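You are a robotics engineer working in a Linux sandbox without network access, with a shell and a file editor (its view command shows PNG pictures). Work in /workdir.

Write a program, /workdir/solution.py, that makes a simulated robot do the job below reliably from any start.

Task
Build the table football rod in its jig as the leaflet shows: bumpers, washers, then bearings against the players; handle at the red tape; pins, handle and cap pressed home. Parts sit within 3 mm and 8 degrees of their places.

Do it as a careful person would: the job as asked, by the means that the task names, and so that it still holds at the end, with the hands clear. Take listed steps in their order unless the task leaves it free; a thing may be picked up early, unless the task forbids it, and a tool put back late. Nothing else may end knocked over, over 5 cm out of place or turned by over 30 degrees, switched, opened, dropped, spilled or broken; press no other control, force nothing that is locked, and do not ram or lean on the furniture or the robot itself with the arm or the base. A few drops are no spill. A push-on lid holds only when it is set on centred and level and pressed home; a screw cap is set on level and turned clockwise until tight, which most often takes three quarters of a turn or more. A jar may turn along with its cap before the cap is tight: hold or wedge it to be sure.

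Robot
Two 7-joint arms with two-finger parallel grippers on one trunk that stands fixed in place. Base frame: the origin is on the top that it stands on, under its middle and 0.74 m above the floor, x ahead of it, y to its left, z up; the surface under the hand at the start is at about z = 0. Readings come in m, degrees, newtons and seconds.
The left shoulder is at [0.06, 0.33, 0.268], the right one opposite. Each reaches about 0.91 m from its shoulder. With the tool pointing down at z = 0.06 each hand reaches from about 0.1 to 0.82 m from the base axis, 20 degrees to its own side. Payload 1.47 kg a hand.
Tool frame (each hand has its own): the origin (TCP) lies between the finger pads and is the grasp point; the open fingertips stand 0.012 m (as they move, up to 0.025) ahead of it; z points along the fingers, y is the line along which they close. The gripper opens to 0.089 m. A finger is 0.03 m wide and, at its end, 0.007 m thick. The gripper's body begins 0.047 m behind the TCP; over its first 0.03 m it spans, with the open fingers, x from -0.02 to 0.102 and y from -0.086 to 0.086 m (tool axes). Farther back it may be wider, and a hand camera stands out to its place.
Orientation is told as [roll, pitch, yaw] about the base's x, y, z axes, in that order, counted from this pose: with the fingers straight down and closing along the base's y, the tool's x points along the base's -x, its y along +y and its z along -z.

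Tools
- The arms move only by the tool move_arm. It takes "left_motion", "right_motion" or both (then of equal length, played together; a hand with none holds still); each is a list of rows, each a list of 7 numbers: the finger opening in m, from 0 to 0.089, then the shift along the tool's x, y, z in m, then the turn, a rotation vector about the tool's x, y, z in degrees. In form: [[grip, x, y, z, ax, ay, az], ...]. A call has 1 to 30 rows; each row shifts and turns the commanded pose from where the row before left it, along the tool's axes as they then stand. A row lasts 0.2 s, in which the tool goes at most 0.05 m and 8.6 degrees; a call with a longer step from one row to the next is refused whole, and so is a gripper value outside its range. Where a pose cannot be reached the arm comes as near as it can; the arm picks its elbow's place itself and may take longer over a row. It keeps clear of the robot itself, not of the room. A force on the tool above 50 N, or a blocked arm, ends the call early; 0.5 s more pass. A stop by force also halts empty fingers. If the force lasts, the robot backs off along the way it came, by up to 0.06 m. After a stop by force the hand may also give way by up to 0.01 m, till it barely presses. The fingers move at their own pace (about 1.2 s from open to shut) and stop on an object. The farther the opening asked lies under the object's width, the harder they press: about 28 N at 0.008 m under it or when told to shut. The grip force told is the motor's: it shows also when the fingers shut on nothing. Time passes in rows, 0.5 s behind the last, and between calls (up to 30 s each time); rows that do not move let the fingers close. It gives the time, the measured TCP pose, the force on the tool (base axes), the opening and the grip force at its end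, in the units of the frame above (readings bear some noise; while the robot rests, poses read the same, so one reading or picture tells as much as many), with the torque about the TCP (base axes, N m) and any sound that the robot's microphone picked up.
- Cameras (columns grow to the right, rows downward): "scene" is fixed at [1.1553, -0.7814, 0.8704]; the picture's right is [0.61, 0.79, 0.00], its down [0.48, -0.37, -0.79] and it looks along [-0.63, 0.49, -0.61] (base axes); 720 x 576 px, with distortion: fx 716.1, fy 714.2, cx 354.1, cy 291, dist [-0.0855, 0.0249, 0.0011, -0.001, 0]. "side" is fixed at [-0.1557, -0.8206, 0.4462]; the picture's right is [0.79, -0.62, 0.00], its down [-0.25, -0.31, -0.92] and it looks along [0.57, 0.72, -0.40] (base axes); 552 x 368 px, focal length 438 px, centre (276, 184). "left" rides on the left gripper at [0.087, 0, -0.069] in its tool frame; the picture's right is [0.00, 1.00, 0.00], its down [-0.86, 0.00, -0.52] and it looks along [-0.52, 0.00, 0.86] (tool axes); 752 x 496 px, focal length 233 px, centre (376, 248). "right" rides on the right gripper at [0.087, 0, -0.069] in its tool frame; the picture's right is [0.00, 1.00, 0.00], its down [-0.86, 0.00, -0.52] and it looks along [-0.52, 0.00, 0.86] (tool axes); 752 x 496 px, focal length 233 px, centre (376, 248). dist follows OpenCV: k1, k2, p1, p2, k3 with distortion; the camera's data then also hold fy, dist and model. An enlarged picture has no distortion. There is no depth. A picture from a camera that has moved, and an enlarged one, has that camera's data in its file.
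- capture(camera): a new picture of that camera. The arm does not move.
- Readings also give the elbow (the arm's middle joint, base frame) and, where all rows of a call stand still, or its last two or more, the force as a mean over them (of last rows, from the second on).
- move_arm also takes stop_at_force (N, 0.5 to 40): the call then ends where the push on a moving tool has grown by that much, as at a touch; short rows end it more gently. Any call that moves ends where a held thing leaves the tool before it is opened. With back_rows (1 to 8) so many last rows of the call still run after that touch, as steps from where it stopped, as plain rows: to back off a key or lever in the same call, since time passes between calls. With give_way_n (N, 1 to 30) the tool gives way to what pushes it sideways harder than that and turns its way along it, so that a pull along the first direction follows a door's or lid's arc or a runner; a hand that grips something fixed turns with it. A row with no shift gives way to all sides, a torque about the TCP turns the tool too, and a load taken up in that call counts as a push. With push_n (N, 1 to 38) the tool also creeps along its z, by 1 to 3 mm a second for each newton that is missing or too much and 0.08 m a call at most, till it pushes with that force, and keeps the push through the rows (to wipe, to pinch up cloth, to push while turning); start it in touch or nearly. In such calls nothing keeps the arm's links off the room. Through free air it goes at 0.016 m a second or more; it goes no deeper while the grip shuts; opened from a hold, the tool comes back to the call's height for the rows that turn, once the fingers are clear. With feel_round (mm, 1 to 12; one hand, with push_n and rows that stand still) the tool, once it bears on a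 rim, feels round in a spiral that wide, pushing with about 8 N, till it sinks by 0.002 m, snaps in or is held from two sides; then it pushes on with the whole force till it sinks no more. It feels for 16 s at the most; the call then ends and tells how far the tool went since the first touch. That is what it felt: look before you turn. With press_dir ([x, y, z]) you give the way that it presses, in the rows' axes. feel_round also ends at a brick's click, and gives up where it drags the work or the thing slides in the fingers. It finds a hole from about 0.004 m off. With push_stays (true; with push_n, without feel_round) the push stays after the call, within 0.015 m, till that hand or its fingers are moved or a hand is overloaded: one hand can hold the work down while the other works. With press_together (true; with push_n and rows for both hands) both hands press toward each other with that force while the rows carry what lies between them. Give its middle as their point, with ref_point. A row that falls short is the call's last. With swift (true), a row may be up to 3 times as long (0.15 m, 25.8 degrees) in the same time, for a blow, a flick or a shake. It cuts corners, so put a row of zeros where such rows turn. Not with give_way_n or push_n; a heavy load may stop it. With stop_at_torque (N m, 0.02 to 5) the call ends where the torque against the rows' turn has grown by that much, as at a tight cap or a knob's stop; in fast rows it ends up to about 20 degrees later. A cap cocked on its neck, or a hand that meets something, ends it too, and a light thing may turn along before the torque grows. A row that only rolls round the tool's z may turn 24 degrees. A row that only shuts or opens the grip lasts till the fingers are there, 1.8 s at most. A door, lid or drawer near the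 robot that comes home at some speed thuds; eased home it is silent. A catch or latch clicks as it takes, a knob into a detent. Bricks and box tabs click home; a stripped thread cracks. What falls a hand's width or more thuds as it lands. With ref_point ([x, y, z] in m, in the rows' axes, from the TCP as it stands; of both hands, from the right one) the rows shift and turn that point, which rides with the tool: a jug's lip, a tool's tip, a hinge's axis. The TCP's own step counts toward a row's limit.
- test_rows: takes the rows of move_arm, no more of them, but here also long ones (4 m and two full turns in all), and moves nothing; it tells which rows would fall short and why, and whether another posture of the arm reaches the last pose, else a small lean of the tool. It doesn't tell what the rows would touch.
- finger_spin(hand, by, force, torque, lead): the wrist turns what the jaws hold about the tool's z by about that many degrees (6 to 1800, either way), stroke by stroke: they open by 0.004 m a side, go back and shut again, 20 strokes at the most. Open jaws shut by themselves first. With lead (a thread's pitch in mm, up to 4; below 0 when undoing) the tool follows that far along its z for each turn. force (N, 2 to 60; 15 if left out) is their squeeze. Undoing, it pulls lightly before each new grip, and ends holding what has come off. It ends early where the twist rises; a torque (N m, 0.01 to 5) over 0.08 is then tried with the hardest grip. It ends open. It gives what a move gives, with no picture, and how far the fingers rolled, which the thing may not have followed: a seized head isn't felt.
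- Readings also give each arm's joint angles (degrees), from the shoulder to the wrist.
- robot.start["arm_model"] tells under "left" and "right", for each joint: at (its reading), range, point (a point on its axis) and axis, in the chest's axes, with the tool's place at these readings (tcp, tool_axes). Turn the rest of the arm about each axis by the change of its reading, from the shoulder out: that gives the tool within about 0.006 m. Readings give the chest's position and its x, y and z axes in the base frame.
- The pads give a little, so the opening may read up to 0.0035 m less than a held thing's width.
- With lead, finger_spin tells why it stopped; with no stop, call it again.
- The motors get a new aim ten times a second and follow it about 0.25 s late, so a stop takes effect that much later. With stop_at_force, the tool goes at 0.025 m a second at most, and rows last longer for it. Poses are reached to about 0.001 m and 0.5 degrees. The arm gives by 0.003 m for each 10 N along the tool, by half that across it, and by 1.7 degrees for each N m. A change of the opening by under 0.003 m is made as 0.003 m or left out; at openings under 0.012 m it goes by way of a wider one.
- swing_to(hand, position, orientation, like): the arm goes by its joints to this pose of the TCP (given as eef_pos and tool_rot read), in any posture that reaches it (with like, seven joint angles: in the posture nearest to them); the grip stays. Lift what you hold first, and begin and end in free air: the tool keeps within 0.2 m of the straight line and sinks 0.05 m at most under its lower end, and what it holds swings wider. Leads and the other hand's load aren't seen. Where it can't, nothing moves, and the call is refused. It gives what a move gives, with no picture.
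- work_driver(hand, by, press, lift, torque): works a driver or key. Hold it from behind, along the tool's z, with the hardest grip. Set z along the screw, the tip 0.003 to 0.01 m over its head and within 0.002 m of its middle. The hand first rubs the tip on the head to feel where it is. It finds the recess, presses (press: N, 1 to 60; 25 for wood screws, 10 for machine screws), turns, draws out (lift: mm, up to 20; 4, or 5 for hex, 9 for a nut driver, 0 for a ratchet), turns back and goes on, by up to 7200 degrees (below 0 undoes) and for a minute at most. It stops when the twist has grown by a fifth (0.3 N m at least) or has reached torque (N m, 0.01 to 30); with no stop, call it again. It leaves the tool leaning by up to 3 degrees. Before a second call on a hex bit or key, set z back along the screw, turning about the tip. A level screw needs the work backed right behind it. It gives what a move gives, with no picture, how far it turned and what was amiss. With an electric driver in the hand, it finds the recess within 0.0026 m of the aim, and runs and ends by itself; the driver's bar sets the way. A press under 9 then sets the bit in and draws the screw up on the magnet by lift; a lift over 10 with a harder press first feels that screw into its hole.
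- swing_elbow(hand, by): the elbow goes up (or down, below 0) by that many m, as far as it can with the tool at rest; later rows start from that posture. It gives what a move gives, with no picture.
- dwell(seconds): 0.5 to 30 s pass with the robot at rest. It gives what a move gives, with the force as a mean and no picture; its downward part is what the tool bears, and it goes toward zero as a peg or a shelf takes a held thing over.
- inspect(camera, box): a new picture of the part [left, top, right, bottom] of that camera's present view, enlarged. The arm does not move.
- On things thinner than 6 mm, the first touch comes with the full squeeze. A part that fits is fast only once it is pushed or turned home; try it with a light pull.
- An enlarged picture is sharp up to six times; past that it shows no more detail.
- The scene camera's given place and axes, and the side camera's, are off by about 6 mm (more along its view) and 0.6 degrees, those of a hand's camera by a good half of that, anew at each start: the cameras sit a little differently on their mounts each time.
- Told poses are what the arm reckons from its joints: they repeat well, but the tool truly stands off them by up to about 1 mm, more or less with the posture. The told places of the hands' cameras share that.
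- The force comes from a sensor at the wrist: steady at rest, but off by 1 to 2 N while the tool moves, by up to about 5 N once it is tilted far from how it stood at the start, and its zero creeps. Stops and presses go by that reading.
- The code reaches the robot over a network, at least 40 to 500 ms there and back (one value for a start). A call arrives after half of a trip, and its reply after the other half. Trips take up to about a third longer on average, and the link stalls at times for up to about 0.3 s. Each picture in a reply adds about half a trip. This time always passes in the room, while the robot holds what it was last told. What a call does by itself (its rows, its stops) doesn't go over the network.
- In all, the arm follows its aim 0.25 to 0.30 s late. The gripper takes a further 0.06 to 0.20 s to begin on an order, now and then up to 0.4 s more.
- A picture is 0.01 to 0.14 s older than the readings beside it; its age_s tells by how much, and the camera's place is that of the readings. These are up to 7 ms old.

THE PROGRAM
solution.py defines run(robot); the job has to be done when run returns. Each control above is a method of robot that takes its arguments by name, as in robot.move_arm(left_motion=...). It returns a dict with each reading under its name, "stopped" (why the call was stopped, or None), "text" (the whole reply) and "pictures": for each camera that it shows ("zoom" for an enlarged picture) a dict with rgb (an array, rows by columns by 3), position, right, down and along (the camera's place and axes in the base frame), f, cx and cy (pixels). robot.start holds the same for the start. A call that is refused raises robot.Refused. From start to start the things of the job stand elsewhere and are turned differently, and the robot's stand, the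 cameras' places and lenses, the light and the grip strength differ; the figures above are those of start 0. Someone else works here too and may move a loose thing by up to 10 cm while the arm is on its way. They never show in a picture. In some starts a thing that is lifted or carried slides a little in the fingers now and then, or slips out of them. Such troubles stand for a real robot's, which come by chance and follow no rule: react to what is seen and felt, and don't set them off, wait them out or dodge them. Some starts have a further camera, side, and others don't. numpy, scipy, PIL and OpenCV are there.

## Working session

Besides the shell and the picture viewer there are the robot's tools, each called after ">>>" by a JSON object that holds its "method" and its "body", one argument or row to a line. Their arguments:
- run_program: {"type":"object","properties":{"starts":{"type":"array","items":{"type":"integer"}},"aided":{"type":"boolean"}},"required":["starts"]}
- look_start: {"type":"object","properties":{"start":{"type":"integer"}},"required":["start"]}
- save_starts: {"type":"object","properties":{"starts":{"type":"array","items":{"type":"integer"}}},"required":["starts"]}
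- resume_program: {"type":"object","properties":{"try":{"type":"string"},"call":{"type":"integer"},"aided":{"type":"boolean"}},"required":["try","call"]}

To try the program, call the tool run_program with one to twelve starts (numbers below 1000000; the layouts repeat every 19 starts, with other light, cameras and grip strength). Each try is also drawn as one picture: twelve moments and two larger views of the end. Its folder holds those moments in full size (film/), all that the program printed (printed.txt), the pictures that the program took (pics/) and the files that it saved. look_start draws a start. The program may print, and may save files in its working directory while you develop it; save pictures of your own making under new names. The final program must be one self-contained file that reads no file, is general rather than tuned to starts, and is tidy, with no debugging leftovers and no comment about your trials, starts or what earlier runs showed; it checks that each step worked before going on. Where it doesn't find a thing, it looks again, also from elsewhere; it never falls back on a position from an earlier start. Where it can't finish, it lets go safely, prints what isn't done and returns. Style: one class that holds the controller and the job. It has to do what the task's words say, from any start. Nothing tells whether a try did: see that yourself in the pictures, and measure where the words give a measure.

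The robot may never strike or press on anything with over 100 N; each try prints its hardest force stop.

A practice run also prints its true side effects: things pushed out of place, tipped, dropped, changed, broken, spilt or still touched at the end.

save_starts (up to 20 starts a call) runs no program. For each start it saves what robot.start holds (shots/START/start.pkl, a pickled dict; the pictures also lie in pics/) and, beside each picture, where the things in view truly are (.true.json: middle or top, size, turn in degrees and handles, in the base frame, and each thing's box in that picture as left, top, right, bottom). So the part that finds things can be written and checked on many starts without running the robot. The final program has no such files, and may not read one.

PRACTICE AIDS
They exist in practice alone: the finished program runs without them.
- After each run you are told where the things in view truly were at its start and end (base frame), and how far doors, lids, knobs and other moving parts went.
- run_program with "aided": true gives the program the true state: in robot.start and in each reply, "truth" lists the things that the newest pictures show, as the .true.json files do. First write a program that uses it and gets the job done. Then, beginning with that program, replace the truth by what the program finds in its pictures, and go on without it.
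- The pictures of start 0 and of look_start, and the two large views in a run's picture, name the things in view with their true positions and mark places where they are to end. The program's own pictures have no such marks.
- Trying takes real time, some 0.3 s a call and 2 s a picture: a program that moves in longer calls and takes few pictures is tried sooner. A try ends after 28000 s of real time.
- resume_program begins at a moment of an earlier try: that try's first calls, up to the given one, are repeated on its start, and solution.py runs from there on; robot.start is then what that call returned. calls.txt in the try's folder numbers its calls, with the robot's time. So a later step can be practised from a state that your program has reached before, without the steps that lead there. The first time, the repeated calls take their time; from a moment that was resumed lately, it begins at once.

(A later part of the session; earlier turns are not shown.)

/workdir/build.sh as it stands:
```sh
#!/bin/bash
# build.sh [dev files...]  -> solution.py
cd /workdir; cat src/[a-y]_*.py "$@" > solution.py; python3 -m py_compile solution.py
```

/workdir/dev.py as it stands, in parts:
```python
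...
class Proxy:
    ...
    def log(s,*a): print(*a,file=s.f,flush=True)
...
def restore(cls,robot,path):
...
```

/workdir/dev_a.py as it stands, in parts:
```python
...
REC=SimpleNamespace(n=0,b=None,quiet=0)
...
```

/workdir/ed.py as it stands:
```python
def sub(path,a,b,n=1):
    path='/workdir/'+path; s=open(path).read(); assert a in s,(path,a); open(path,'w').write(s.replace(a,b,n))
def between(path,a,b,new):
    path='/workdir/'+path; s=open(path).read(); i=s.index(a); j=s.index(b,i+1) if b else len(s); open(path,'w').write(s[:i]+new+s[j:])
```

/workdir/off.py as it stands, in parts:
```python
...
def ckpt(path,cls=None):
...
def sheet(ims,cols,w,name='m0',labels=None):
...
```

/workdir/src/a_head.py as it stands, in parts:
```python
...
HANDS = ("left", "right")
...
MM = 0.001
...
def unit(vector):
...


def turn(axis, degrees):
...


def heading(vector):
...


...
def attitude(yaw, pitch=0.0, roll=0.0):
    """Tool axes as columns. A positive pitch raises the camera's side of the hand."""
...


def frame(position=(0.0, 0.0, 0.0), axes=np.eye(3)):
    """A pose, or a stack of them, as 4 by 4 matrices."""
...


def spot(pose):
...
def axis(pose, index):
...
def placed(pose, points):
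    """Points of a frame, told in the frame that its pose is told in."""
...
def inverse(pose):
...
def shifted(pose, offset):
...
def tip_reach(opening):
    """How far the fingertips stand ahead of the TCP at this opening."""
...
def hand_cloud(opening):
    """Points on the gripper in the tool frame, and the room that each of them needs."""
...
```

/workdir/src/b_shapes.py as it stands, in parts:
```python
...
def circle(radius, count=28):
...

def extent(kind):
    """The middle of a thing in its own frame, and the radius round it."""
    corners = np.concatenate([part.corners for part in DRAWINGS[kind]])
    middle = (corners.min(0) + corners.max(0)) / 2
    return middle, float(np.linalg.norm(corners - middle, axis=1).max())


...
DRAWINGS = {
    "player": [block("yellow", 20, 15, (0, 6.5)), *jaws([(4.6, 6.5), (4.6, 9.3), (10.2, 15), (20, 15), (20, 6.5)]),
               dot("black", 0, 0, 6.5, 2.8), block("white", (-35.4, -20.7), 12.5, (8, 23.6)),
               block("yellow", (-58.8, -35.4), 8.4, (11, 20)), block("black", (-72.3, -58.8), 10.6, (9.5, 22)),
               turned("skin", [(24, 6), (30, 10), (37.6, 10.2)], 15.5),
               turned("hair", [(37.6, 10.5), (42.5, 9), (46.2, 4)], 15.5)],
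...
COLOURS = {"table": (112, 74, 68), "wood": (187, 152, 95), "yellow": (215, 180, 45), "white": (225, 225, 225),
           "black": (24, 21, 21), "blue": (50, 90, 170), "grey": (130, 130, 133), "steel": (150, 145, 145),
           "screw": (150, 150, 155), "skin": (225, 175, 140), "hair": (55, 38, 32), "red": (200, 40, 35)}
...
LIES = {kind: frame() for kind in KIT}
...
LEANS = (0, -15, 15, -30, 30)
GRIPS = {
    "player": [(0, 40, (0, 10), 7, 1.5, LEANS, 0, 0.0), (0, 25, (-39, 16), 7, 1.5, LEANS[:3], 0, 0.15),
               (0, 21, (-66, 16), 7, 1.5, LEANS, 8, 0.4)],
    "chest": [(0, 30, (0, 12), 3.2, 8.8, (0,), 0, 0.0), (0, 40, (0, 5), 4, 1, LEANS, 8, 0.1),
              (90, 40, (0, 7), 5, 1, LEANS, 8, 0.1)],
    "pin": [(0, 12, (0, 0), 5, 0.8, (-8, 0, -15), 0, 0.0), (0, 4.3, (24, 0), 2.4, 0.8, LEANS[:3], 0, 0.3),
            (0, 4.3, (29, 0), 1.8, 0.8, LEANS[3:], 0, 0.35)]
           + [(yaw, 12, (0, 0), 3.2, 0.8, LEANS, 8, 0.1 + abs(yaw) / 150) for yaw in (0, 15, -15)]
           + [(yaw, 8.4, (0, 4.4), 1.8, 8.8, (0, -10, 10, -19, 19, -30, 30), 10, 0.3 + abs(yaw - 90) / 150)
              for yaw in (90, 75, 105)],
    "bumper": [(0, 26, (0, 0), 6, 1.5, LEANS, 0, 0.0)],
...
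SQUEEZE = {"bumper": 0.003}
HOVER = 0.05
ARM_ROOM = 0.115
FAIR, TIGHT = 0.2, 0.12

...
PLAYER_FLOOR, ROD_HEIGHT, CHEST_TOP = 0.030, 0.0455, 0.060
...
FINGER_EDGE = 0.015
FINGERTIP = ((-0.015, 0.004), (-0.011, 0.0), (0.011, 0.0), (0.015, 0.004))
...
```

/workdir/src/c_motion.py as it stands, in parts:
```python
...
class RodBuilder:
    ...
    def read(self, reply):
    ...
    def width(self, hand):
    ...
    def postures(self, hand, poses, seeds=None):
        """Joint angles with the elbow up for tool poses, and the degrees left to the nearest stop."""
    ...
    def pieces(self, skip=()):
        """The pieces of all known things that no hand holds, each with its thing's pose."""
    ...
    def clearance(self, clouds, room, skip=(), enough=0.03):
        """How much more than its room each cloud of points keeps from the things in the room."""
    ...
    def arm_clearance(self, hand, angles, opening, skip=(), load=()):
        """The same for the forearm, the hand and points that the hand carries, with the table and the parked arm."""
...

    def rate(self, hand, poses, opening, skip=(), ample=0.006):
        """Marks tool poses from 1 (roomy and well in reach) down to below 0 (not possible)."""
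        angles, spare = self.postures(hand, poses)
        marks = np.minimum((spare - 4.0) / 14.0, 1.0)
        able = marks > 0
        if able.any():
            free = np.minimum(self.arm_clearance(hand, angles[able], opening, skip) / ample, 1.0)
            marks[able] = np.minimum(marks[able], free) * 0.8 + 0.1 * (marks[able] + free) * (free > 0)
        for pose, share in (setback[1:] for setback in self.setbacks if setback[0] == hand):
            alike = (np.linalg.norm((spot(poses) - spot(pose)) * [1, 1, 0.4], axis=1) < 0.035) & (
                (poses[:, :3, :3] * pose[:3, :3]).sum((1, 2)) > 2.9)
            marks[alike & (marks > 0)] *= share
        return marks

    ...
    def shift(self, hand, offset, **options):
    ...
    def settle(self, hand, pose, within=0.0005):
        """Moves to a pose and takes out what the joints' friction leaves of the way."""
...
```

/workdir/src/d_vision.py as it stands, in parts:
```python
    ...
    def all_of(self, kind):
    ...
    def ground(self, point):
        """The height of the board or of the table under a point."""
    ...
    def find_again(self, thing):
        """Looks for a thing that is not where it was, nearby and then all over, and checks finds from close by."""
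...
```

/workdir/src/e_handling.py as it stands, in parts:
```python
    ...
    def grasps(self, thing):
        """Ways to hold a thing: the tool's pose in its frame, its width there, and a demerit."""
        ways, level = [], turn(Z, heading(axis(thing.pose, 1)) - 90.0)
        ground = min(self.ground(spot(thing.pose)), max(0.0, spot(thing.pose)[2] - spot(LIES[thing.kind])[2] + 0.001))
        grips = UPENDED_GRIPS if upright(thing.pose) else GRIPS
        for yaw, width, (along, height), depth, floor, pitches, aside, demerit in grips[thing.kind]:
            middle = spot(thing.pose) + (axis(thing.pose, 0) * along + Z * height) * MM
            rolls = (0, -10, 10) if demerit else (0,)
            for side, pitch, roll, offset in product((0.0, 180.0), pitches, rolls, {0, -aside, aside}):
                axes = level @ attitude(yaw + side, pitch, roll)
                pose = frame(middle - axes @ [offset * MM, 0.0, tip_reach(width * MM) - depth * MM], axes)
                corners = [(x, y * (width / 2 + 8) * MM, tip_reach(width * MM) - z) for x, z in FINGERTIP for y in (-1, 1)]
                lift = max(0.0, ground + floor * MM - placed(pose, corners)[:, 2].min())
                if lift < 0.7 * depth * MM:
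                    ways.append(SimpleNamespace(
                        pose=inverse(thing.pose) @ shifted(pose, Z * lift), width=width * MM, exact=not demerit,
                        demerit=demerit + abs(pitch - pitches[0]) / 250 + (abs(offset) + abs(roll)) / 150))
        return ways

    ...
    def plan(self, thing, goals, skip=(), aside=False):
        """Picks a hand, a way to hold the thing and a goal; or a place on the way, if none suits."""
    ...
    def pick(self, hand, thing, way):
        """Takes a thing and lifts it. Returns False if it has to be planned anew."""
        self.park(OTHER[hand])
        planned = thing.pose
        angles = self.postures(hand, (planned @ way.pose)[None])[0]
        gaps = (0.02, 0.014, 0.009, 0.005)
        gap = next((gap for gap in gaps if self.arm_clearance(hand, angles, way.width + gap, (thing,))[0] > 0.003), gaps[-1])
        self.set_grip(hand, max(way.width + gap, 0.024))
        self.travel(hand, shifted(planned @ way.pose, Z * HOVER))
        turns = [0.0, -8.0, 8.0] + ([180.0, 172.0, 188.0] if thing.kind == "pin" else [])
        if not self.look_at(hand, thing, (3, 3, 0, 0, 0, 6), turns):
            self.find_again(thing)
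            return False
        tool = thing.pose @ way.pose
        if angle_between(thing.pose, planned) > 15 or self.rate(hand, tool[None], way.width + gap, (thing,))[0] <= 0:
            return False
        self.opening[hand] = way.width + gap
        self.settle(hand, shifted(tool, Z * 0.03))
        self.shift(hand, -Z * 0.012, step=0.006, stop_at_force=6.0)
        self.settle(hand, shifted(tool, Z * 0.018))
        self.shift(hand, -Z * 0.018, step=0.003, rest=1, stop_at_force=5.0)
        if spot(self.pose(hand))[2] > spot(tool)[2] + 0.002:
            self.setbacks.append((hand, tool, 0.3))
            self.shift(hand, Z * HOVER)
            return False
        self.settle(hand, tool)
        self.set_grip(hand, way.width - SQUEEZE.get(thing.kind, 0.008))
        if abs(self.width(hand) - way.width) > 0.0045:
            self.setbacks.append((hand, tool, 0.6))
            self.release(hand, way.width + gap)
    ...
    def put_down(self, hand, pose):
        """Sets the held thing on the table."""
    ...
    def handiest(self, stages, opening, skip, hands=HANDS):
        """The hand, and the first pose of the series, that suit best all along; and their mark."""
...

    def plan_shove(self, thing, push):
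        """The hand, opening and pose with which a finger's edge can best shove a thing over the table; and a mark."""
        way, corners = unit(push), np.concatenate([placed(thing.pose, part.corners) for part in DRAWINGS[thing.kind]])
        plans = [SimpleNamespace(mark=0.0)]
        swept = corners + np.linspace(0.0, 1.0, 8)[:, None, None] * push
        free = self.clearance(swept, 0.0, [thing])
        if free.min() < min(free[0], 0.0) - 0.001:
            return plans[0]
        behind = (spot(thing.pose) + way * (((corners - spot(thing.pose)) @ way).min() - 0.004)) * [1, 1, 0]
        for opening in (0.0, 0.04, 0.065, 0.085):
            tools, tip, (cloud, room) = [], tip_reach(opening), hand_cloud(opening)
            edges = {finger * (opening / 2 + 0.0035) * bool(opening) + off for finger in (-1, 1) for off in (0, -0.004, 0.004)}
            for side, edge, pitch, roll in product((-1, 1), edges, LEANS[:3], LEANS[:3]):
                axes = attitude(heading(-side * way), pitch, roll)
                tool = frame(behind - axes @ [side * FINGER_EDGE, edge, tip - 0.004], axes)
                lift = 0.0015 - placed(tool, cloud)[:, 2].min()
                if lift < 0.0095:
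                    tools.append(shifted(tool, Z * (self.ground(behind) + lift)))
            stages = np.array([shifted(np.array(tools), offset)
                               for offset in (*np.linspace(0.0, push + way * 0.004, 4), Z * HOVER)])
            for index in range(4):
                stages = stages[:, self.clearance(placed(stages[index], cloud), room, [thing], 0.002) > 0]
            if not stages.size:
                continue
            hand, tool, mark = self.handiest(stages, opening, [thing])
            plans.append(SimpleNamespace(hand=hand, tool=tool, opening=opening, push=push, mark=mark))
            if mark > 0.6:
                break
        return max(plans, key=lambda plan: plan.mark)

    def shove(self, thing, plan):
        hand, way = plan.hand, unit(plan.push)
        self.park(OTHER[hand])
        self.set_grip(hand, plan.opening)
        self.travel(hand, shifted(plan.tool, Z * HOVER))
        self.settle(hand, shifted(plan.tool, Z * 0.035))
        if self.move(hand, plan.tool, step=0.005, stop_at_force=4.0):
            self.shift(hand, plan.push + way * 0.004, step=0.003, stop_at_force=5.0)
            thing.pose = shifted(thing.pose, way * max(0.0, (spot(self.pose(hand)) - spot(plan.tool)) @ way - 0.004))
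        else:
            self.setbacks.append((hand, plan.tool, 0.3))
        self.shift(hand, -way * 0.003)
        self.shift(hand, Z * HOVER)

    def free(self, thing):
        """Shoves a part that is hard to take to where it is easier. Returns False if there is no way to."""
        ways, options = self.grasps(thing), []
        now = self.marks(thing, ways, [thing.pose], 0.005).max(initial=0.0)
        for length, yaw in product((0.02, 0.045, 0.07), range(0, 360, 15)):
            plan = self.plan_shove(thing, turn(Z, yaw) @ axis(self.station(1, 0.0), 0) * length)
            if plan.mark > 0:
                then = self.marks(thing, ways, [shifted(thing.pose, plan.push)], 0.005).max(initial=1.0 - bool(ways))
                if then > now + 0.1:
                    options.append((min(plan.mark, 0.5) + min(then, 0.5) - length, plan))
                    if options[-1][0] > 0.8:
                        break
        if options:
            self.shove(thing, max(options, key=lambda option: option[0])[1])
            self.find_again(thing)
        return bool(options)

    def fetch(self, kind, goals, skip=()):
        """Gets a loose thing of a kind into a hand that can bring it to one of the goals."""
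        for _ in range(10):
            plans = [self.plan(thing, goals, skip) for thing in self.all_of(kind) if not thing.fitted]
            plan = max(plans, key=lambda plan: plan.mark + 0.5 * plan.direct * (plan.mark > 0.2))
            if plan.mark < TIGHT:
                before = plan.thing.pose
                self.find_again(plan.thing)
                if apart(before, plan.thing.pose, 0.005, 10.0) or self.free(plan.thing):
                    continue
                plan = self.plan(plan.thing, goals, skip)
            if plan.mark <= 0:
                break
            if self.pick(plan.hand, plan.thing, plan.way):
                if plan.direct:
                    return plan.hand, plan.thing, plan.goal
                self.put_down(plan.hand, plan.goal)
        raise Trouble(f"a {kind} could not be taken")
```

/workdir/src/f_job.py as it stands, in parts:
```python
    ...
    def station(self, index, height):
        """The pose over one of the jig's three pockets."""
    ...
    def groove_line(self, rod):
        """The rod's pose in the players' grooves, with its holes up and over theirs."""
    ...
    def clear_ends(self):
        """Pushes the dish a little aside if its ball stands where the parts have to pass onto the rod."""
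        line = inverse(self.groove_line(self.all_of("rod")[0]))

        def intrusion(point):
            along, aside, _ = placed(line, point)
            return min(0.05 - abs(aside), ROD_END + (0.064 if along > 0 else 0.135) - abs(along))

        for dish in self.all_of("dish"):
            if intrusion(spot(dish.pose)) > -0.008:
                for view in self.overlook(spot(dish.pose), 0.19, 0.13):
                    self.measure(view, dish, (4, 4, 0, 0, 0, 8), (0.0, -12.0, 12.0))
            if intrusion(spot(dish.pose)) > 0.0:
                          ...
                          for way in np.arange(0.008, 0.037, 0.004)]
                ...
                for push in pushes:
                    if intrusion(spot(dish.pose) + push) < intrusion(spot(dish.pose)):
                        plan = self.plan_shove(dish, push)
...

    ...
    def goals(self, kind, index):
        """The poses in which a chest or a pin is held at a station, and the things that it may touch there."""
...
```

```bash
cd /workdir && cp -r src src_bak2 && cat > e1.py <<'E'
from ed import *
sub('src/b_shapes.py','ARM_ROOM = 0.115','ARM_ROOM = 0.128')
sub('src/b_shapes.py','HOVER = 0.05\n','HOVER = 0.05\nDESCENT = (0.009, 0.018, 0.028, 0.04)\n')
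sub('src/b_shapes.py','''           + [(yaw, 12, (0, 0), 3.2, 0.8, LEANS, 8, 0.1 + abs(yaw) / 150) for yaw in (0, 15, -15)]
           + [(yaw, 8.4, (0, 4.4), 1.8, 8.8, (0, -10, 10, -19, 19, -30, 30), 10, 0.3 + abs(yaw - 90) / 150)
              for yaw in (90, 75, 105)],''','''           + [(yaw, 12, (0, 0), 3.2, 0.8, LEANS, 8, 0.1 + abs(yaw) / 150) for yaw in (0, 15, -15)],''')
sub('src/c_motion.py','''    def rate(self, hand, poses, opening, skip=(), ample=0.006):
        """Marks tool poses from 1 (roomy and well in reach) down to below 0 (not possible)."""
        angles, spare = self.postures(hand, poses)
        marks = np.minimum((spare - 4.0) / 14.0, 1.0)
        able = marks > 0
        if able.any():
            free = np.minimum(self.arm_clearance(hand, angles[able], opening, skip) / ample, 1.0)
''','''    def rate(self, hand, poses, opening, skip=(), ample=0.006):
        """Marks tool poses, with the way down to them, from 1 (roomy and well in reach) to below 0 (not possible)."""
        angles, spare = self.postures(hand, poses)
        marks = np.minimum((spare - 4.0) / 14.0, 1.0)
        able = marks > 0
        if able.any():
            free, (cloud, room) = self.arm_clearance(hand, angles[able], opening, skip), hand_cloud(opening)
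            for rise in DESCENT:
                clouds = placed(poses[able][free > 0], cloud) + Z * rise
                free[free > 0] = np.minimum(free[free > 0], self.clearance(clouds, room, skip, ample))
            free = np.minimum(free / ample, 1.0)
''')
sub('src/e_handling.py','''        angles = self.postures(hand, (planned @ way.pose)[None])[0]
        gaps = (0.02, 0.014, 0.009, 0.005)
        gap = next((gap for gap in gaps if self.arm_clearance(hand, angles, way.width + gap, (thing,))[0] > 0.003), gaps[-1])
''','''        gap = max((0.02, 0.014, 0.009, 0.005), key=lambda gap: gap + self.rate(
            hand, (planned @ way.pose)[None], way.width + gap, (thing,), 0.003)[0])
''')
sub('src/e_handling.py','''        self.shift(hand, -Z * 0.012, step=0.006, stop_at_force=6.0)
        self.settle(hand, shifted(tool, Z * 0.018))
        self.shift(hand, -Z * 0.018, step=0.003, rest=1, stop_at_force=5.0)
''','''        if self.shift(hand, -Z * 0.012, step=0.004, stop_at_force=4.0):
            self.settle(hand, shifted(tool, Z * 0.018))
            self.shift(hand, -Z * 0.018, step=0.003, rest=1, stop_at_force=4.0)
''')
between('src/e_handling.py','    def plan_shove(','    def shove(','''    def pushers(self, opening, way, place):
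        """Tool poses in which a finger's edge or face stands at a place on the ground, facing along a way."""
        tools, half, cloud = [], opening / 2, hand_cloud(opening)[0]
        for side in (-1, 1):
            faces = [(90.0 * (1 + side), side * FINGER_EDGE, (half + 0.0035) * finger * bool(opening) + off)
                     for finger, off in product((-1, 1), (0.0, -0.004, 0.004))]
            faces += [(-90.0 * side, off, side * along) for along, off in product((half + 0.0135, -half), (0.0, -0.008, 0.008))]
            for (yaw, x, y), pitch, roll in product(set(faces), LEANS, LEANS[:3]):
                axes = attitude(heading(way) + yaw, pitch, roll)
                tools.append(frame(place - axes @ [x, y, tip_reach(opening) - 0.004], axes))
        tools = np.array(tools)
        lifts = place[2] + 0.0012 - placed(tools, cloud)[:, :, 2].min(1)
        return shifted(tools, np.outer(lifts, Z))[lifts < 0.0095]

    def plan_shove(self, thing, push):
        """The hand, opening and pose with which a finger can best shove a thing over the ground; and a mark."""
        way, plans = unit(push), [SimpleNamespace(mark=0.0)]
        behind = spot(thing.pose) + way * (((corners_of(thing.kind, thing.pose) - spot(thing.pose)) @ way).min() - 0.004)
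        offsets = np.linspace(0.0, push + way * 0.004, 3 + int(np.linalg.norm(push) / 0.015))
        for opening in (0.0, 0.04, 0.065, 0.085):
            tools = self.pushers(opening, way, np.append(behind[:2], self.ground(spot(thing.pose))))
            cloud, room = hand_cloud(opening)
            for index, offset in enumerate(offsets):
                tools = tools[self.clearance(placed(tools, cloud) + offset, room, [thing] if index else [], 0.002) > 0.0005]
            if len(tools):
                stages = [shifted(tools, offset) for offset in (*offsets[[0, len(offsets) // 2, -1]], Z * HOVER)]
                hand, tool, mark = self.handiest(stages, opening, [thing])
                plans.append(SimpleNamespace(hand=hand, tool=tool, opening=opening, push=push, mark=mark))
                if mark > 0.4:
                    break
        return max(plans, key=lambda plan: plan.mark)

    def can_slide(self, thing, push):
        swept = corners_of(thing.kind, thing.pose) + np.linspace(0.0, 1.0, 12)[:, None, None] * push
        free = self.clearance(swept, 0.0, [thing])
        return free.min() > min(free[0], 0.0) - 0.001

''')
between('src/e_handling.py','    def free(','    def fetch(','''    def free(self, thing):
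        """Shoves a part that is hard to take to where it is easier. Returns False if there is no way to."""
        pushes = [turn(Z, yaw) @ axis(self.station(1, 0.0), 0) * length
                  for length, yaw in product((0.02, 0.045, 0.075, 0.11), range(0, 360, 15))]
        pushes = np.array([np.zeros(3)] + [push for push in pushes if self.can_slide(thing, push)])
        ways = sorted(self.grasps(thing), key=lambda way: way.demerit)[:24]
        now, *gains = self.marks(thing, ways, shifted(thing.pose, pushes), 0.005).max((0, 2), initial=0.0)
        options = sorted(((min(gain, 0.6) - 2.0 * np.linalg.norm(push), push) for gain, push in zip(gains, pushes[1:])
                          if gain > now + 0.1), key=lambda option: -option[0])
        best = SimpleNamespace(mark=0.0)
        for _, push in options[:24]:
            best = max(best, self.plan_shove(thing, push), key=lambda plan: plan.mark)
            if best.mark > 0.25:
                break
        if best.mark > 0:
            self.shove(thing, best)
            self.find_again(thing)
        return best.mark > 0

''')
sub('src/f_job.py','''                    if intrusion(spot(dish.pose) + push) < intrusion(spot(dish.pose)):''','''                    if intrusion(spot(dish.pose) + push) < intrusion(spot(dish.pose)) and self.can_slide(dish, push):''')
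sub('src/b_shapes.py','''def extent(kind):
    """The middle of a thing in its own frame, and the radius round it."""
    corners = np.concatenate([part.corners for part in DRAWINGS[kind]])
''','''def corners_of(kind, pose=np.eye(4)):
    return placed(pose, np.concatenate([part.corners for part in DRAWINGS[kind]]))


def extent(kind):
    """The middle of a thing in its own frame, and the radius round it."""
    corners = corners_of(kind)
''')
sub('src/d_vision.py','''        corners = np.concatenate([part.corners for part in DRAWINGS[kind]])
        return self.clearance(placed(pose, corners)[None], 0.0, skip)[0] > -0.0025''','''        return self.clearance(corners_of(kind, pose)[None], 0.0, skip)[0] > -0.0025''')
sub('src/d_vision.py','''        corners = np.concatenate([part.corners for part in DRAWINGS[kind]])
''','''        corners = corners_of(kind)
''')
E
python3 e1.py; cat > t15.py <<'E'
exec(open('/workdir/off.py').read())
def late(b):
    for k,h in(('player',PLAYER_FLOOR),('chest',ROD_HEIGHT)):
        for i,t in enumerate(b.all_of(k)): t.pose=b.station(i,h); t.fitted=True
    r=b.all_of('rod')[0]; r.pose=b.groove_line(r); r.fitted=True
for run in sys.argv[1:]:
    b=ckpt(glob.glob(f'runs/{run}*/ck_room_for_the_players.pkl')[0]); b.setbacks=[]
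    now={t.name:b.marks(t,b.grasps(t),[t.pose],.005).max() for t in b.all_of('pin')}
    late(b); b.find_again=lambda t:None
    def shove(t,p): print('   shove',p.hand,p.opening,(p.push*1e3).round(),'%.2f'%p.mark,axis(p.tool,2).round(2),heading(axis(p.tool,1)).round()); t.pose=shifted(t.pose,p.push)
    b.shove=shove
    for t in b.all_of('pin'):
        t0=time.time(); p=b.plan(t,*b.goals('pin',1)); print(run,(spot(t.pose)[:2]*1e3).round(),heading(axis(t.pose,0)).round(),'now %.2f later %.2f'%(now[t.name],p.mark),'%.0fs'%(time.time()-t0),flush=True)
        if p.mark<.25:
            t0=time.time(); r=b.free(t); print('   free',r,'%.2f'%b.plan(t,*b.goals('pin',1)).mark,'%.0fs'%(time.time()-t0),flush=True)
E
(python3 t15.py 054_start229 054_start233 054_start237 053_start234 > /tmp/a.txt 2>&1 &  python3 t15.py 054_start249 054_start238 054_start232 > /tmp/b.txt 2>&1; wait); cat /tmp/a.txt /tmp/b.txt
```

```text
054_start229 [ 127. -230.] 141.0 now -0.04 later -0.04 4s
   shove right 0.04 [ 28. 106.   0.] 0.37 [-0.37 -0.4  -0.84] -23.0
   free True 1.20 17s
054_start229 [ 220. -234.] -78.0 now -0.02 later -0.02 4s
   free False -0.02 15s
054_start229 [411. -20.] 129.0 now 1.00 later 1.20 1s
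054_start233 [ 71. -78.] -34.0 now 0.52 later 0.87 4s
054_start233 [ 223. -283.] -81.0 now -0.01 later -0.01 4s
   free False -0.01 8s
054_start233 [303. 106.] -8.0 now -0.12 later -0.12 4s
   free False -0.12 30s
054_start237 [ 557. -319.] -138.0 now 1.00 later 1.20 5s
054_start237 [ 356. -306.] -26.0 now 0.39 later 0.48 4s
054_start237 [380. -86.] 98.0 now -0.02 later -0.02 5s
   free False -0.02 31s
053_start234 [ 548. -317.] 78.0 now 1.00 later 1.20 1s
053_start234 [ 290. -322.] -90.0 now 0.97 later -0.00 4s
   shove right 0.065 [ -29. -106.    0.] 0.33 [ 0.  0. -1.] -15.0
   free True 0.65 27s
053_start234 [ 382. -113.] 68.0 now -0.00 later -0.00 5s
   free False -0.00 7s
054_start249 [ 247. -398.] 175.0 now 0.71 later 0.68 1s
054_start249 [ 239. -345.] -140.0 now 0.05 later -0.04 5s
   free False -0.04 10s
054_start249 [387.  70.] -31.0 now 0.70 later 0.84 5s
054_start238 [215. -28.] 60.0 now -0.04 later 0.84 5s
054_start238 [383. -52.] -51.0 now 0.70 later 0.41 5s
054_start238 [ 244. -344.] -30.0 now 0.09 later 0.17 5s
   free False 0.17 14s
054_start232 [ 69. -65.] 30.0 now -0.03 later 0.75 4s
054_start232 [ 109. -194.] -77.0 now 0.53 later 0.65 4s
054_start232 [ 329. -284.] 115.0 now 1.00 later -0.02 5s
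   free False -0.02 21s
```

```bash
cd /workdir && cat t11.py; cat > t16.py <<'E'
exec(open('/workdir/t15.py').read().split('for run in')[0])
CASES=[('054_start229',220,-234),('054_start233',223,-283),('054_start233',303,106),('054_start237',380,-86),('053_start234',382,-113),('054_start249',239,-345),('054_start238',244,-344),('054_start232',329,-284),('054_start229',127,-230),('053_start234',290,-322)]
def case(i,islate=True):
    run,x,y=CASES[i]; b=ckpt(glob.glob(f'runs/{run}*/ck_room_for_the_players.pkl')[0]); b.setbacks=[]
    if islate: late(b)
    return b,min(b.all_of('pin'),key=lambda t:np.linalg.norm(spot(t.pose)[:2]*1e3-[x,y]))
def top(b,c,r=.13,n=400,extra=()):
    im=np.full((n,n,3),COLOURS['table'],np.uint8); f=lambda p:np.column_stack([-(p[:,1]-c[1]),-(p[:,0]-c[0])])*n/2/r+n/2
    for pose,part in sorted(b.walls+b.pieces(),key=lambda q:placed(q[0],q[1].corners)[:,2].max()):
        h=cv2.convexHull((f(placed(pose,part.corners))*16).astype(np.int32)); cv2.fillConvexPoly(im,h,COLOURS[part.colour],cv2.LINE_AA,4); cv2.polylines(im,[h],True,(0,0,0),1,cv2.LINE_AA,4)
    for p in extra: cv2.circle(im,tuple(f(p[None])[0].astype(int)),2,(0,255,0),-1)
    return im
if __name__=='__main__':
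    ims=[]
    for i in range(8):
        b,t=case(i); ims.append(top(b,spot(t.pose)))
    sheet(ims,4,380,labels=list(range(8)))
E
python3 t16.py
```

```text
exec(open('/workdir/t10.py').read().split("if __name__")[0])
def draw(b,c,r=.09):
    k=150/r; im=np.zeros((300,300,3),np.uint8); im[:]=COLOURS['table']
    P=[(pose,p) for pose,p in b.walls+b.pieces()]; P.sort(key=lambda x:placed(x[0],x[1].corners)[:,2].max())
    for pose,p in P:
        q=(placed(pose,p.corners)[:,1::-1]-c[::-1])*-k+150; h=cv2.convexHull((q*16).astype(np.int32))
        cv2.fillConvexPoly(im,h,COLOURS[p.colour],cv2.LINE_AA,4); cv2.polylines(im,[h],True,(0,0,0),1,cv2.LINE_AA,4)
    return im
if __name__=='__main__':
  ims=[];L=[]
  for s,x,y in ((1,219,-235),(2,235,-360),(5,222,-285),(6,382,-115),(8,397,-41),(8,98,-223),(10,245,-344),(15,229,37),(15,227,-238),(16,382,-123)):
    b=layout(s); ims.append(draw(b,np.array([x,y])*MM)); L.append((s,x,y))
  b=layout(9)
  for t in b.things:
    if t.kind in('pin','chest') and not b.grasps(t): ims.append(draw(b,spot(t.pose)[:2])); L.append((9,(spot(t.pose)*1e3).round()))
  sheet(ims,4,300,labels=L)
```

View /workdir/pics/m0.png

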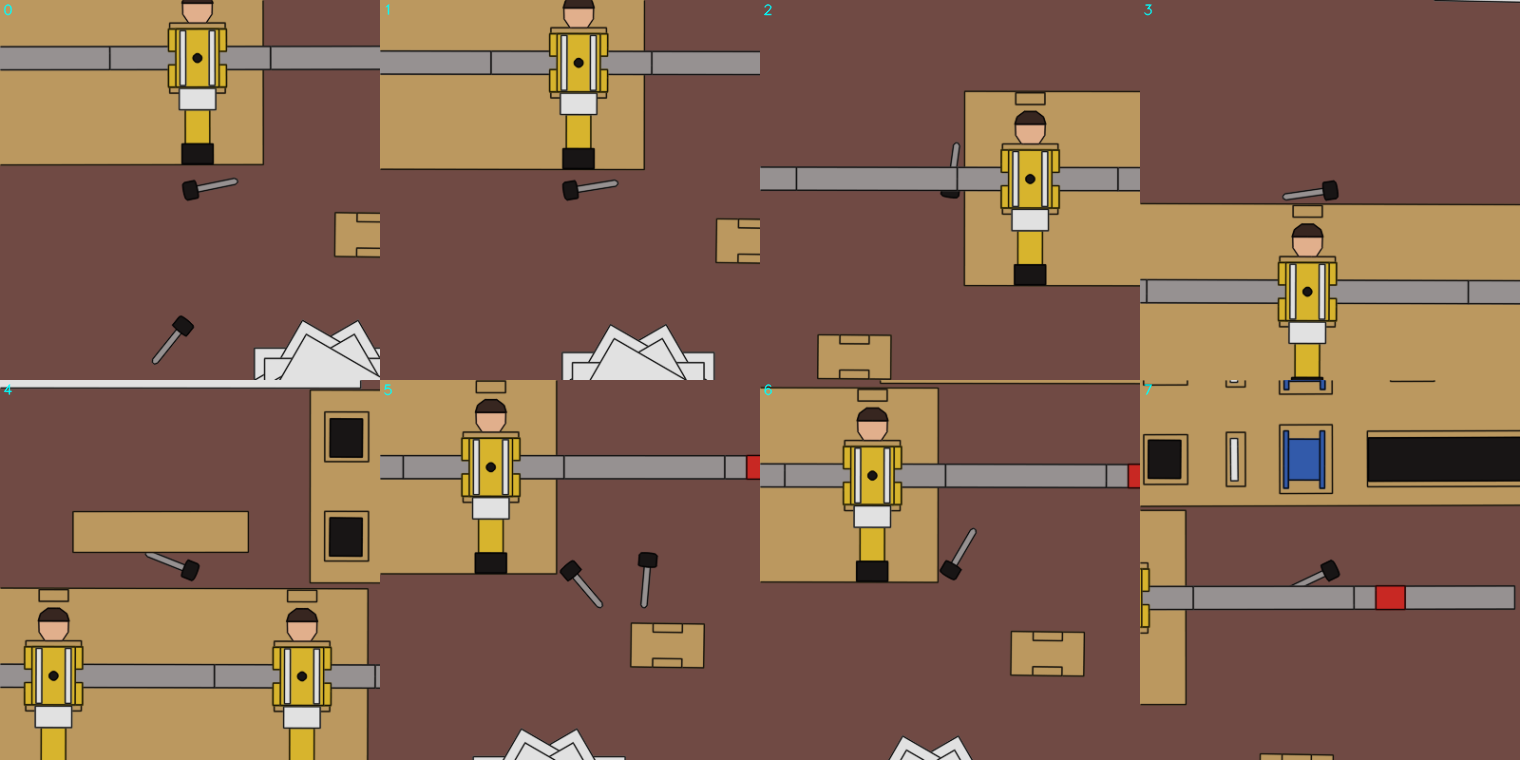

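```bash
cd /workdir && grep -h -E "DETECT (pin block|rest|tray|leaflet)" runs/05[2-4]*/log.txt | sed 's/DETECT//; s/(\[[^]]*\], [-0-9]*, //g; s/[][)]//g' | tr -s ' \n' ' ' | sed 's/leaflet/\n/g' | cut -c1-90; cat > t17.py <<'E'
exec(open('/workdir/t16.py').read().split("if __name__")[0])
def dbg(i,push,islate=True):
    b,thing=case(i,islate); push=np.array(push)*MM; way=unit(push)
    ways=sorted(b.grasps(thing),key=lambda w:w.demerit)
    print(i,push,'slide',b.can_slide(thing,push),'gain24 %.2f all %.2f'%(b.marks(thing,ways[:24],[shifted(thing.pose,push)],.005).max(),b.marks(thing,ways,[shifted(thing.pose,push)],.005).max()))
    behind = spot(thing.pose) + way * (((corners_of(thing.kind, thing.pose) - spot(thing.pose)) @ way).min() - 0.004)
    offsets = np.linspace(0.0, push + way * 0.004, 3 + int(np.linalg.norm(push) / 0.015))
    for opening in (0.0, 0.04, 0.065, 0.085):
        tools = b.pushers(opening, way, np.append(behind[:2], 0)); cloud, room = hand_cloud(opening); n=[len(tools)]
        for index, offset in enumerate(offsets):
            tools = tools[b.clearance(placed(tools, cloud) + offset, room, [thing] if index else [], 0.002) > 0.0005]; n.append(len(tools))
        print('  ',opening,n,[(h[0],b.postures(h,tools)[1].max().round(),b.rate(h,tools,opening,[thing]).max().round(2)) for h in HANDS] if len(tools) else '')
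if __name__=='__main__':
    dbg(0,(0,110,0)); dbg(1,(0,110,0)); dbg(1,(0,110,0),False); dbg(3,(0,75,0)); dbg(4,(0,110,0)); dbg(5,(-20,0,0)); dbg(6,(45,-10,0)); dbg(2,(0,20,0),False); dbg(2,(75,0,0),False)
E
python3 t17.py
```

```text
 
 0.64 tray 0.53 pin block 0.44 rest 0.61, 0.57 
 0.77 tray 0.58 pin block 0.48 rest 0.56, 0.51 
 0.57 tray 0.55 pin block 0.45 rest 0.56, 0.53 
 0.61 tray 0.51 pin block 0.33 rest 0.52, 0.52 
 0.67 tray 0.62 pin block 0.4 rest 0.62, 0.54 
 0.7 tray 0.58 pin block 0.49 rest 0.61, 0.55 
 0.6 tray 0.59 pin block 0.5 rest 0.5 
 0.62 tray 0.61 pin block 0.38 rest 0.56, 0.56 
 0.63 tray 0.58 pin block 0.42 rest 0.56, 0.49 
 0.51 tray 0.58 pin block 0.41 rest 0.57, 0.41 
 0.68 tray 0.62 pin block 0.5 rest 0.58, 0.58 
 0.67 tray 0.56 pin block 0.36 rest 0.47, 0.46 
 0.81 tray 0.58 pin block 0.47 rest 0.67, 0.61 
 0.72 tray 0.58 pin block 0.49 rest 0.58, 0.58 
0 [0.   0.11 0.  ] slide True gain24 -0.05 all 0.21
   0.0 [144, 42, 33, 29, 29, 29, 26, 26, 25, 25, 24] [('l', np.float64(77.0), np.float64(-0.34)), ('r', np.float64(-0.0), np.float64(-0.31))]
   0.04 [148, 30, 15, 7, 7, 7, 7, 7, 6, 6, 6] [('l', np.float64(76.0), np.float64(-3.06)), ('r', np.float64(-90.0), np.float64(-6.71))]
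   0.065 [148, 25, 11, 8, 7, 7, 6, 6, 5, 5, 5] [('l', np.float64(77.0), np.float64(-0.8)), ('r', np.float64(-90.0), np.float64(-6.71))]
   0.085 [148, 15, 12, 10, 7, 7, 6, 6, 6, 6, 6] [('l', np.float64(77.0), np.float64(-0.26)), ('r', np.float64(-90.0), np.float64(-6.71))]
1 [0.   0.11 0.  ] slide True gain24 -0.01 all -0.01
   0.0 [144, 29, 21, 15, 15, 15, 13, 13, 13, 13, 13] [('l', np.float64(76.0), np.float64(-0.53)), ('r', np.float64(-90.0), np.float64(-6.71))]
   0.04 [148, 20, 9, 3, 2, 2, 2, 2, 2, 2, 2] [('l', np.float64(59.0), np.float64(-3.96)), ('r', np.float64(-90.0), np.float64(-6.71))]
   0.065 [148, 12, 5, 3, 2, 2, 2, 2, 1, 1, 1] [('l', np.float64(59.0), np.float64(-3.4)), ('r', np.float64(-90.0), np.float64(-6.71))]
   0.085 [148, 5, 4, 3, 1, 1, 1, 1, 1, 1, 1] [('l', np.float64(62.0), np.float64(-3.01)), ('r', np.float64(-90.0), np.float64(-6.71))]
1 [0.   0.11 0.  ] slide True gain24 -0.01 all -0.01
   0.0 [144, 37, 37, 36, 36, 36, 36, 36, 36, 36, 36] [('l', np.float64(76.0), np.float64(0.64)), ('r', np.float64(12.0), np.float64(0.53))]
   0.04 [148, 23, 22, 22, 22, 22, 22, 22, 22, 22, 22] [('l', np.float64(66.0), np.float64(0.76)), ('r', np.float64(9.0), np.float64(0.39))]
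   0.065 [148, 30, 16, 16, 16, 16, 16, 16, 16, 16, 16] [('l', np.float64(73.0), np.float64(0.59)), ('r', np.float64(8.0), np.float64(0.31))]
   0.085 [148, 24, 12, 12, 12, 12, 12, 12, 12, 12, 12] [('l', np.float64(62.0), np.float64(0.37)), ('r', np.float64(7.0), np.float64(0.25))]
3 [0.    0.075 0.   ] slide True gain24 -0.65 all -0.25
   0.0 [144, 16, 14, 12, 12, 12, 11, 11, 10] [('l', np.float64(73.0), np.float64(0.56)), ('r', np.float64(58.0), np.float64(0.56))]
   0.04 [148, 16, 10, 8, 8, 8, 8, 8, 6] [('l', np.float64(75.0), np.float64(0.56)), ('r', np.float64(56.0), np.float64(0.56))]
   0.065 [148, 13, 13, 10, 10, 10, 10, 8, 8] [('l', np.float64(78.0), np.float64(0.56)), ('r', np.float64(54.0), np.float64(0.56))]
   0.085 [148, 16, 12, 9, 8, 8, 8, 7, 7] [('l', np.float64(77.0), np.float64(0.56)), ('r', np.float64(53.0), np.float64(0.56))]
4 [0.   0.11 0.  ] slide True gain24 -0.07 all 0.13
   0.0 [144, 0, 0, 0, 0, 0, 0, 0, 0, 0, 0] 
   0.04 [148, 12, 12, 12, 12, 10, 10, 6, 4, 0, 0] 
   0.065 [148, 14, 14, 14, 13, 13, 9, 4, 4, 0, 0] 
   0.085 [148, 21, 21, 21, 19, 18, 12, 6, 4, 0, 0] 
5 [-0.02  0.    0.  ] slide True gain24 -0.17 all 0.22
   0.0 [144, 15, 15, 12, 12] [('l', np.float64(32.0), np.float64(0.47)), ('r', np.float64(4.0), np.float64(-0.02))]
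   0.04 [148, 4, 4, 4, 4] [('l', np.float64(58.0), np.float64(-4.9)), ('r', np.float64(-90.0), np.float64(-6.71))]
   0.065 [148, 10, 10, 5, 3] [('l', np.float64(-90.0), np.float64(-6.71)), ('r', np.float64(0.0), np.float64(-0.26))]
   0.085 [148, 25, 24, 18, 14] [('l', np.float64(24.0), np.float64(-0.31)), ('r', np.float64(7.0), np.float64(0.25))]
6 [ 0.045 -0.01   0.   ] slide True gain24 -0.10 all -0.01
   0.0 [144, 17, 3, 2, 2, 2, 2] [('l', np.float64(-90.0), np.float64(-6.71)), ('r', np.float64(5.0), np.float64(-1.09))]
   0.04 [148, 13, 2, 0, 0, 0, 0] 
   0.065 [148, 6, 1, 0, 0, 0, 0] 
   0.085 [148, 6, 4, 4, 2, 0, 0] 
2 [0.   0.02 0.  ] slide True gain24 1.00 all 1.00
   0.0 [144, 0, 0, 0, 0] 
   0.04 [148, 0, 0, 0, 0] 
   0.065 [148, 0, 0, 0, 0] 
   0.085 [148, 0, 0, 0, 0] 
2 [0.075 0.    0.   ] slide True gain24 -0.25 all 0.70
   0.0 [144, 17, 17, 17, 17, 17, 17, 17, 17] [('l', np.float64(30.0), np.float64(0.58)), ('r', np.float64(75.0), np.float64(0.58))]
   0.04 [148, 23, 23, 22, 21, 20, 19, 14, 12] [('l', np.float64(28.0), np.float64(0.58)), ('r', np.float64(75.0), np.float64(0.58))]
   0.065 [148, 26, 26, 26, 25, 23, 23, 21, 21] [('l', np.float64(36.0), np.float64(0.63)), ('r', np.float64(77.0), np.float64(0.63))]
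   0.085 [148, 31, 31, 30, 25, 23, 22, 21, 21] [('l', np.float64(31.0), np.float64(1.0)), ('r', np.float64(71.0), np.float64(1.0))]
```

```bash
cd /workdir && cat > t17.py <<'E'
exec(open('/workdir/t16.py').read().split("if __name__")[0])
def rich(b,thing):
    level=turn(Z,heading(axis(thing.pose,1))-90); W=[]
    for yaw,depth,side,pitch,roll,off,offy in product((0,15,-15,30,-30),(2.2,),(0,180),(0,15,-15,30,-30,45,-45),(0,10,-10,20,-20),(0,8,-8),(0,2.5,-2.5)):
        axes=level@attitude(yaw+side,pitch,roll); w=12+abs(yaw)*.08
        pose=frame(spot(thing.pose)-axes@[off*MM,offy*MM,tip_reach(w*MM)-depth*MM],axes)
        corners=[(x,y*(w/2+8)*MM,tip_reach(w*MM)-z) for x,z in FINGERTIP for y in(-1,1)]
        lift=max(0,.0008-placed(pose,corners)[:,2].min())
        if lift<.3*depth*MM: W.append(SimpleNamespace(pose=inverse(thing.pose)@shifted(pose,Z*lift),width=w*MM,demerit=0,p=(yaw,side,pitch,roll,off,offy)))
    return W
for i in map(int,sys.argv[1].split(',')):
  for l in (False,True):
    b,t=case(i,l); W=rich(b,t); m=b.marks(t,W,[t.pose],.005)[:,0]; P=np.array([w.p for w in W]); mm=m.max(0)
    subs={'all':np.ones(len(W),bool),'no45':abs(P[:,2])<40,'noy':P[:,5]==0,'noy30':abs(P[:,0])<20,'nor20':abs(P[:,3])<15}
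    print(i,'late' if l else 'early',len(W),' '.join('%s %.2f'%(k,mm[s].max()) for k,s in subs.items()),HANDS[m.max(1).argmax()],W[mm.argmax()].p,flush=True)
E
(python3 t17.py 0,1,2,3 > /tmp/a.txt 2>&1 &  python3 t17.py 4,5,6,8 > /tmp/b.txt 2>&1; wait); cat /tmp/a.txt /tmp/b.txt;  grep -h "DETECT pin block" runs/054_start237/log.txt runs/053_start218/log.txt runs/053_start234/log.txt
```

```text
0 early 906 all -0.00 no45 -0.00 noy -0.02 noy30 -0.00 nor20 -0.00 right (-15, 180, 0, 10, 8, -2.5)
0 late 906 all -0.00 no45 -0.00 noy -0.02 noy30 -0.00 nor20 -0.00 right (-15, 180, 0, 10, 8, -2.5)
1 early 906 all -0.00 no45 -0.00 noy -0.01 noy30 -0.01 nor20 -0.00 right (30, 0, 30, 10, -8, 2.5)
1 late 906 all -0.00 no45 -0.00 noy -0.01 noy30 -0.01 nor20 -0.00 right (30, 0, 30, 10, -8, 2.5)
2 early 906 all -0.01 no45 -0.01 noy -0.10 noy30 -0.01 nor20 -0.01 left (-15, 0, 30, 0, -8, -2.5)
2 late 906 all -0.01 no45 -0.01 noy -0.10 noy30 -0.01 nor20 -0.01 left (-15, 0, 30, 0, -8, -2.5)
3 early 906 all -0.02 no45 -0.02 noy -0.03 noy30 -0.02 nor20 -0.02 left (0, 180, -30, 10, 8, -2.5)
3 late 906 all -0.02 no45 -0.02 noy -0.03 noy30 -0.02 nor20 -0.02 left (0, 180, -30, 10, 8, -2.5)
4 early 906 all -0.00 no45 -0.00 noy -0.01 noy30 -0.00 nor20 -0.00 right (-15, 0, 45, 0, -8, 2.5)
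4 late 906 all -0.00 no45 -0.00 noy -0.01 noy30 -0.00 nor20 -0.00 right (-15, 0, 45, 0, -8, 2.5)
5 early 906 all 0.52 no45 0.52 noy 0.40 noy30 0.36 nor20 0.52 right (30, 180, 30, 10, -8, -2.5)
5 late 906 all 0.33 no45 -0.01 noy 0.33 noy30 0.32 nor20 0.33 right (30, 0, 45, 0, -8, 0)
6 early 906 all -0.00 no45 -0.01 noy -0.01 noy30 -0.02 nor20 -0.00 left (-30, 0, -45, -10, 8, 2.5)
6 late 906 all -0.00 no45 -0.01 noy -0.01 noy30 -0.02 nor20 -0.00 left (-30, 0, -45, -10, 8, 2.5)
8 early 906 all 0.48 no45 0.42 noy 0.43 noy30 0.19 nor20 0.48 right (30, 180, 45, -10, -8, 2.5)
8 late 906 all 0.65 no45 0.42 noy 0.60 noy30 0.65 nor20 0.65 right (15, 180, 45, -10, -8, -2.5)
  DETECT pin block [([126, -732, 0], 0, 0.36)]
  DETECT pin block [([409, -150, 0], 1, 0.4)]
  DETECT pin block [([409, -93, 0], 0, 0.38)]
```

```bash
cd /workdir && cat > e1.py <<'E'
from ed import *
sub('src/b_shapes.py','''           + [(yaw, 12, (0, 0), 3.2, 0.8, LEANS, 8, 0.1 + abs(yaw) / 150) for yaw in (0, 15, -15)],''',
'''           + [(yaw, 12, (0, 0), 3.2, 0.8, LEANS + (-45, 45), 8, 0.1 + abs(yaw) / 120) for yaw in (0, 15, -15, 30, -30)]
           + [(yaw, 8.4, (0, -0.6), -2.0, 0.8, (0, -10, 10, -19, 19, -30, 30, -42, 42), 9, 0.3 + abs(yaw - 90) / 100)
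              for yaw in (90, 78, 102)],''')
sub('src/e_handling.py','if lift < 0.7 * depth * MM:','if lift <= 0.7 * max(depth, 0) * MM:')
sub('src/e_handling.py','''        ways = sorted(self.grasps(thing), key=lambda way: way.demerit)[:24]''','''        ways = sorted(self.grasps(thing), key=lambda way: way.demerit)[:40]''')
E
python3 e1.py; cat > t17.py <<'E'
exec(open('/workdir/t16.py').read().split("if __name__")[0])
for i in map(int,sys.argv[1].split(',')):
  for l in (False,True):
    b,t=case(i,l); W=b.grasps(t); t0=time.time(); m=b.marks(t,W,[t.pose],.005)[:,0]; mm=m.max(0); w=np.array([x.width for x in W]); T=t.pose@W[mm.argmax()].pose
    print(i,'late' if l else 'early',len(W),' '.join('w%.0f %.2f'%(k*1e3,mm[w==k].max()) for k in np.unique(w)),HANDS[m.max(1).argmax()],axis(T,2).round(2),'%.0fs'%(time.time()-t0),flush=True)
E
(python3 t17.py 0,1,2,3,7 > /tmp/a.txt 2>&1 &  python3 t17.py 4,5,6,8,9 > /tmp/b.txt 2>&1; wait); cat /tmp/a.txt /tmp/b.txt
```

```text
0 early 628 w4 -0.39 w8 0.25 w12 -0.02 left [-0.67  0.01 -0.74] 2s
0 late 628 w4 -0.39 w8 0.23 w12 -0.02 left [-0.   -0.17 -0.98] 3s
1 early 628 w4 -0.25 w8 0.43 w12 -0.01 left [-0.33  0.02 -0.95] 2s
1 late 628 w4 -0.25 w8 -0.00 w12 -0.01 right [-0.68 -0.08 -0.73] 3s
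2 early 628 w4 -0.61 w8 0.41 w12 -0.10 right [-0.04 -0.32 -0.95] 4s
2 late 628 w4 -0.93 w8 -0.00 w12 -0.10 left [ 0.12  0.67 -0.73] 3s
3 early 628 w4 -0.61 w8 0.38 w12 -0.02 left [-0.32 -0.05 -0.95] 3s
3 late 628 w4 -0.61 w8 0.38 w12 -0.02 left [-0.32 -0.05 -0.95] 4s
7 early 628 w4 0.70 w8 0.70 w12 1.00 left [-0.06  0.13 -0.99] 5s
7 late 628 w4 -0.62 w8 0.31 w12 -0.02 left [-0.32 -0.08 -0.95] 4s
4 early 628 w4 -1.61 w8 -0.12 w12 -0.00 right [ 0.16 -0.06 -0.98] 3s
4 late 628 w4 -1.61 w8 -0.12 w12 -0.00 right [ 0.16 -0.06 -0.98] 5s
5 early 628 w4 -4.68 w8 0.10 w12 0.18 right [-0.17 -0.47 -0.87] 2s
5 late 628 w4 -4.68 w8 -0.02 w12 0.13 right [ 0.24  0.67 -0.71] 2s
6 early 628 w4 0.09 w8 0.15 w12 -0.01 right [ 0.04  0.68 -0.73] 2s
6 late 628 w4 0.09 w8 0.12 w12 -0.01 right [ 0.18  0.66 -0.73] 3s
8 early 628 w4 -9.30 w8 0.07 w12 0.16 right [ 0.02 -0.52 -0.85] 2s
8 late 628 w4 -9.30 w8 0.32 w12 0.22 right [-0.31 -0.39 -0.87] 2s
9 early 628 w4 0.70 w8 0.70 w12 0.97 left [ 0.   -0.26 -0.97] 3s
9 late 628 w4 -0.93 w8 0.49 w12 -0.00 left [-0.  0. -1.] 3s
```

```bash
cd /workdir && python3 - <<'E'
from ed import *
sub('src/b_shapes.py','for yaw in (90, 78, 102)]','for yaw in (90, 79, 101, 68, 112)]')
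E
python3 t17.py 4; grep "CHECKPOINT ck_room_for_the_players" runs/054*/log.txt runs/053_start234/log.txt
cat > dev_t.py <<'E'
def run(robot):
    b=restore(Dev,robot,glob.glob('/workdir/runs/054_start229*/ck_room_for_the_players.pkl')[0]); REC.b=b
    t=min(b.all_of('pin'),key=lambda t:np.linalg.norm(spot(t.pose)[:2]*1e3-[411,-20])); keep=GRIPS['pin']; out=[]
    for yaw,pitch,aside in ((90,0,0),(90,0,9),(90,19,0),(90,-19,9),(90,30,0),(90,-30,9),(90,42,9),(90,-42,9),(79,19,9),(112,19,9),(68,-10,0),(90,10,9)):
        GRIPS['pin']=[(yaw,8.4,(0,-.6),-2.0,.8,(pitch,),aside,.3)]
        W=[w for w in b.grasps(t)]; W=[w for w in W if w.demerit>.3+aside/150-1e-6]; m=b.marks(t,W,[t.pose],.005)[:,0]
        if not W or m.max()<=0: out.append('-'); continue
        h,i=np.unravel_index(m.argmax(),m.shape); h=HANDS[h]; b.setbacks=[]
        try:
            ok=b.pick(h,t,W[i]); out.append('%s/%s:%s w%.1f'%(yaw,pitch,ok,b.width(h)*1e3)); b.robot.log('TEST',out[-1])
            if ok: b.put_down(h,frame([.42,-.02,0],turn(Z,heading(axis(t.pose,0))))@LIES['pin'])
        except Lost: out.append('LOST')
        b.find_again(t)
    print(out)
E
./build.sh dev.py dev_a.py dev_t.py
```

```text
4 early 848 w4 -1.61 w8 -0.00 w12 -0.00 right [ 0.16 -0.06 -0.98] 4s
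4 late 848 w4 -1.61 w8 -0.00 w12 -0.00 right [ 0.16 -0.06 -0.98] 7s
runs/054_start229/log.txt:CHECKPOINT ck_room_for_the_players 63
runs/054_start232/log.txt:CHECKPOINT ck_room_for_the_players 63
runs/054_start233/log.txt:CHECKPOINT ck_room_for_the_players 64
runs/054_start237/log.txt:CHECKPOINT ck_room_for_the_players 69
runs/054_start238/log.txt:CHECKPOINT ck_room_for_the_players 63
runs/054_start249/log.txt:CHECKPOINT ck_room_for_the_players 64
runs/053_start234/log.txt:CHECKPOINT ck_room_for_the_players 62
```

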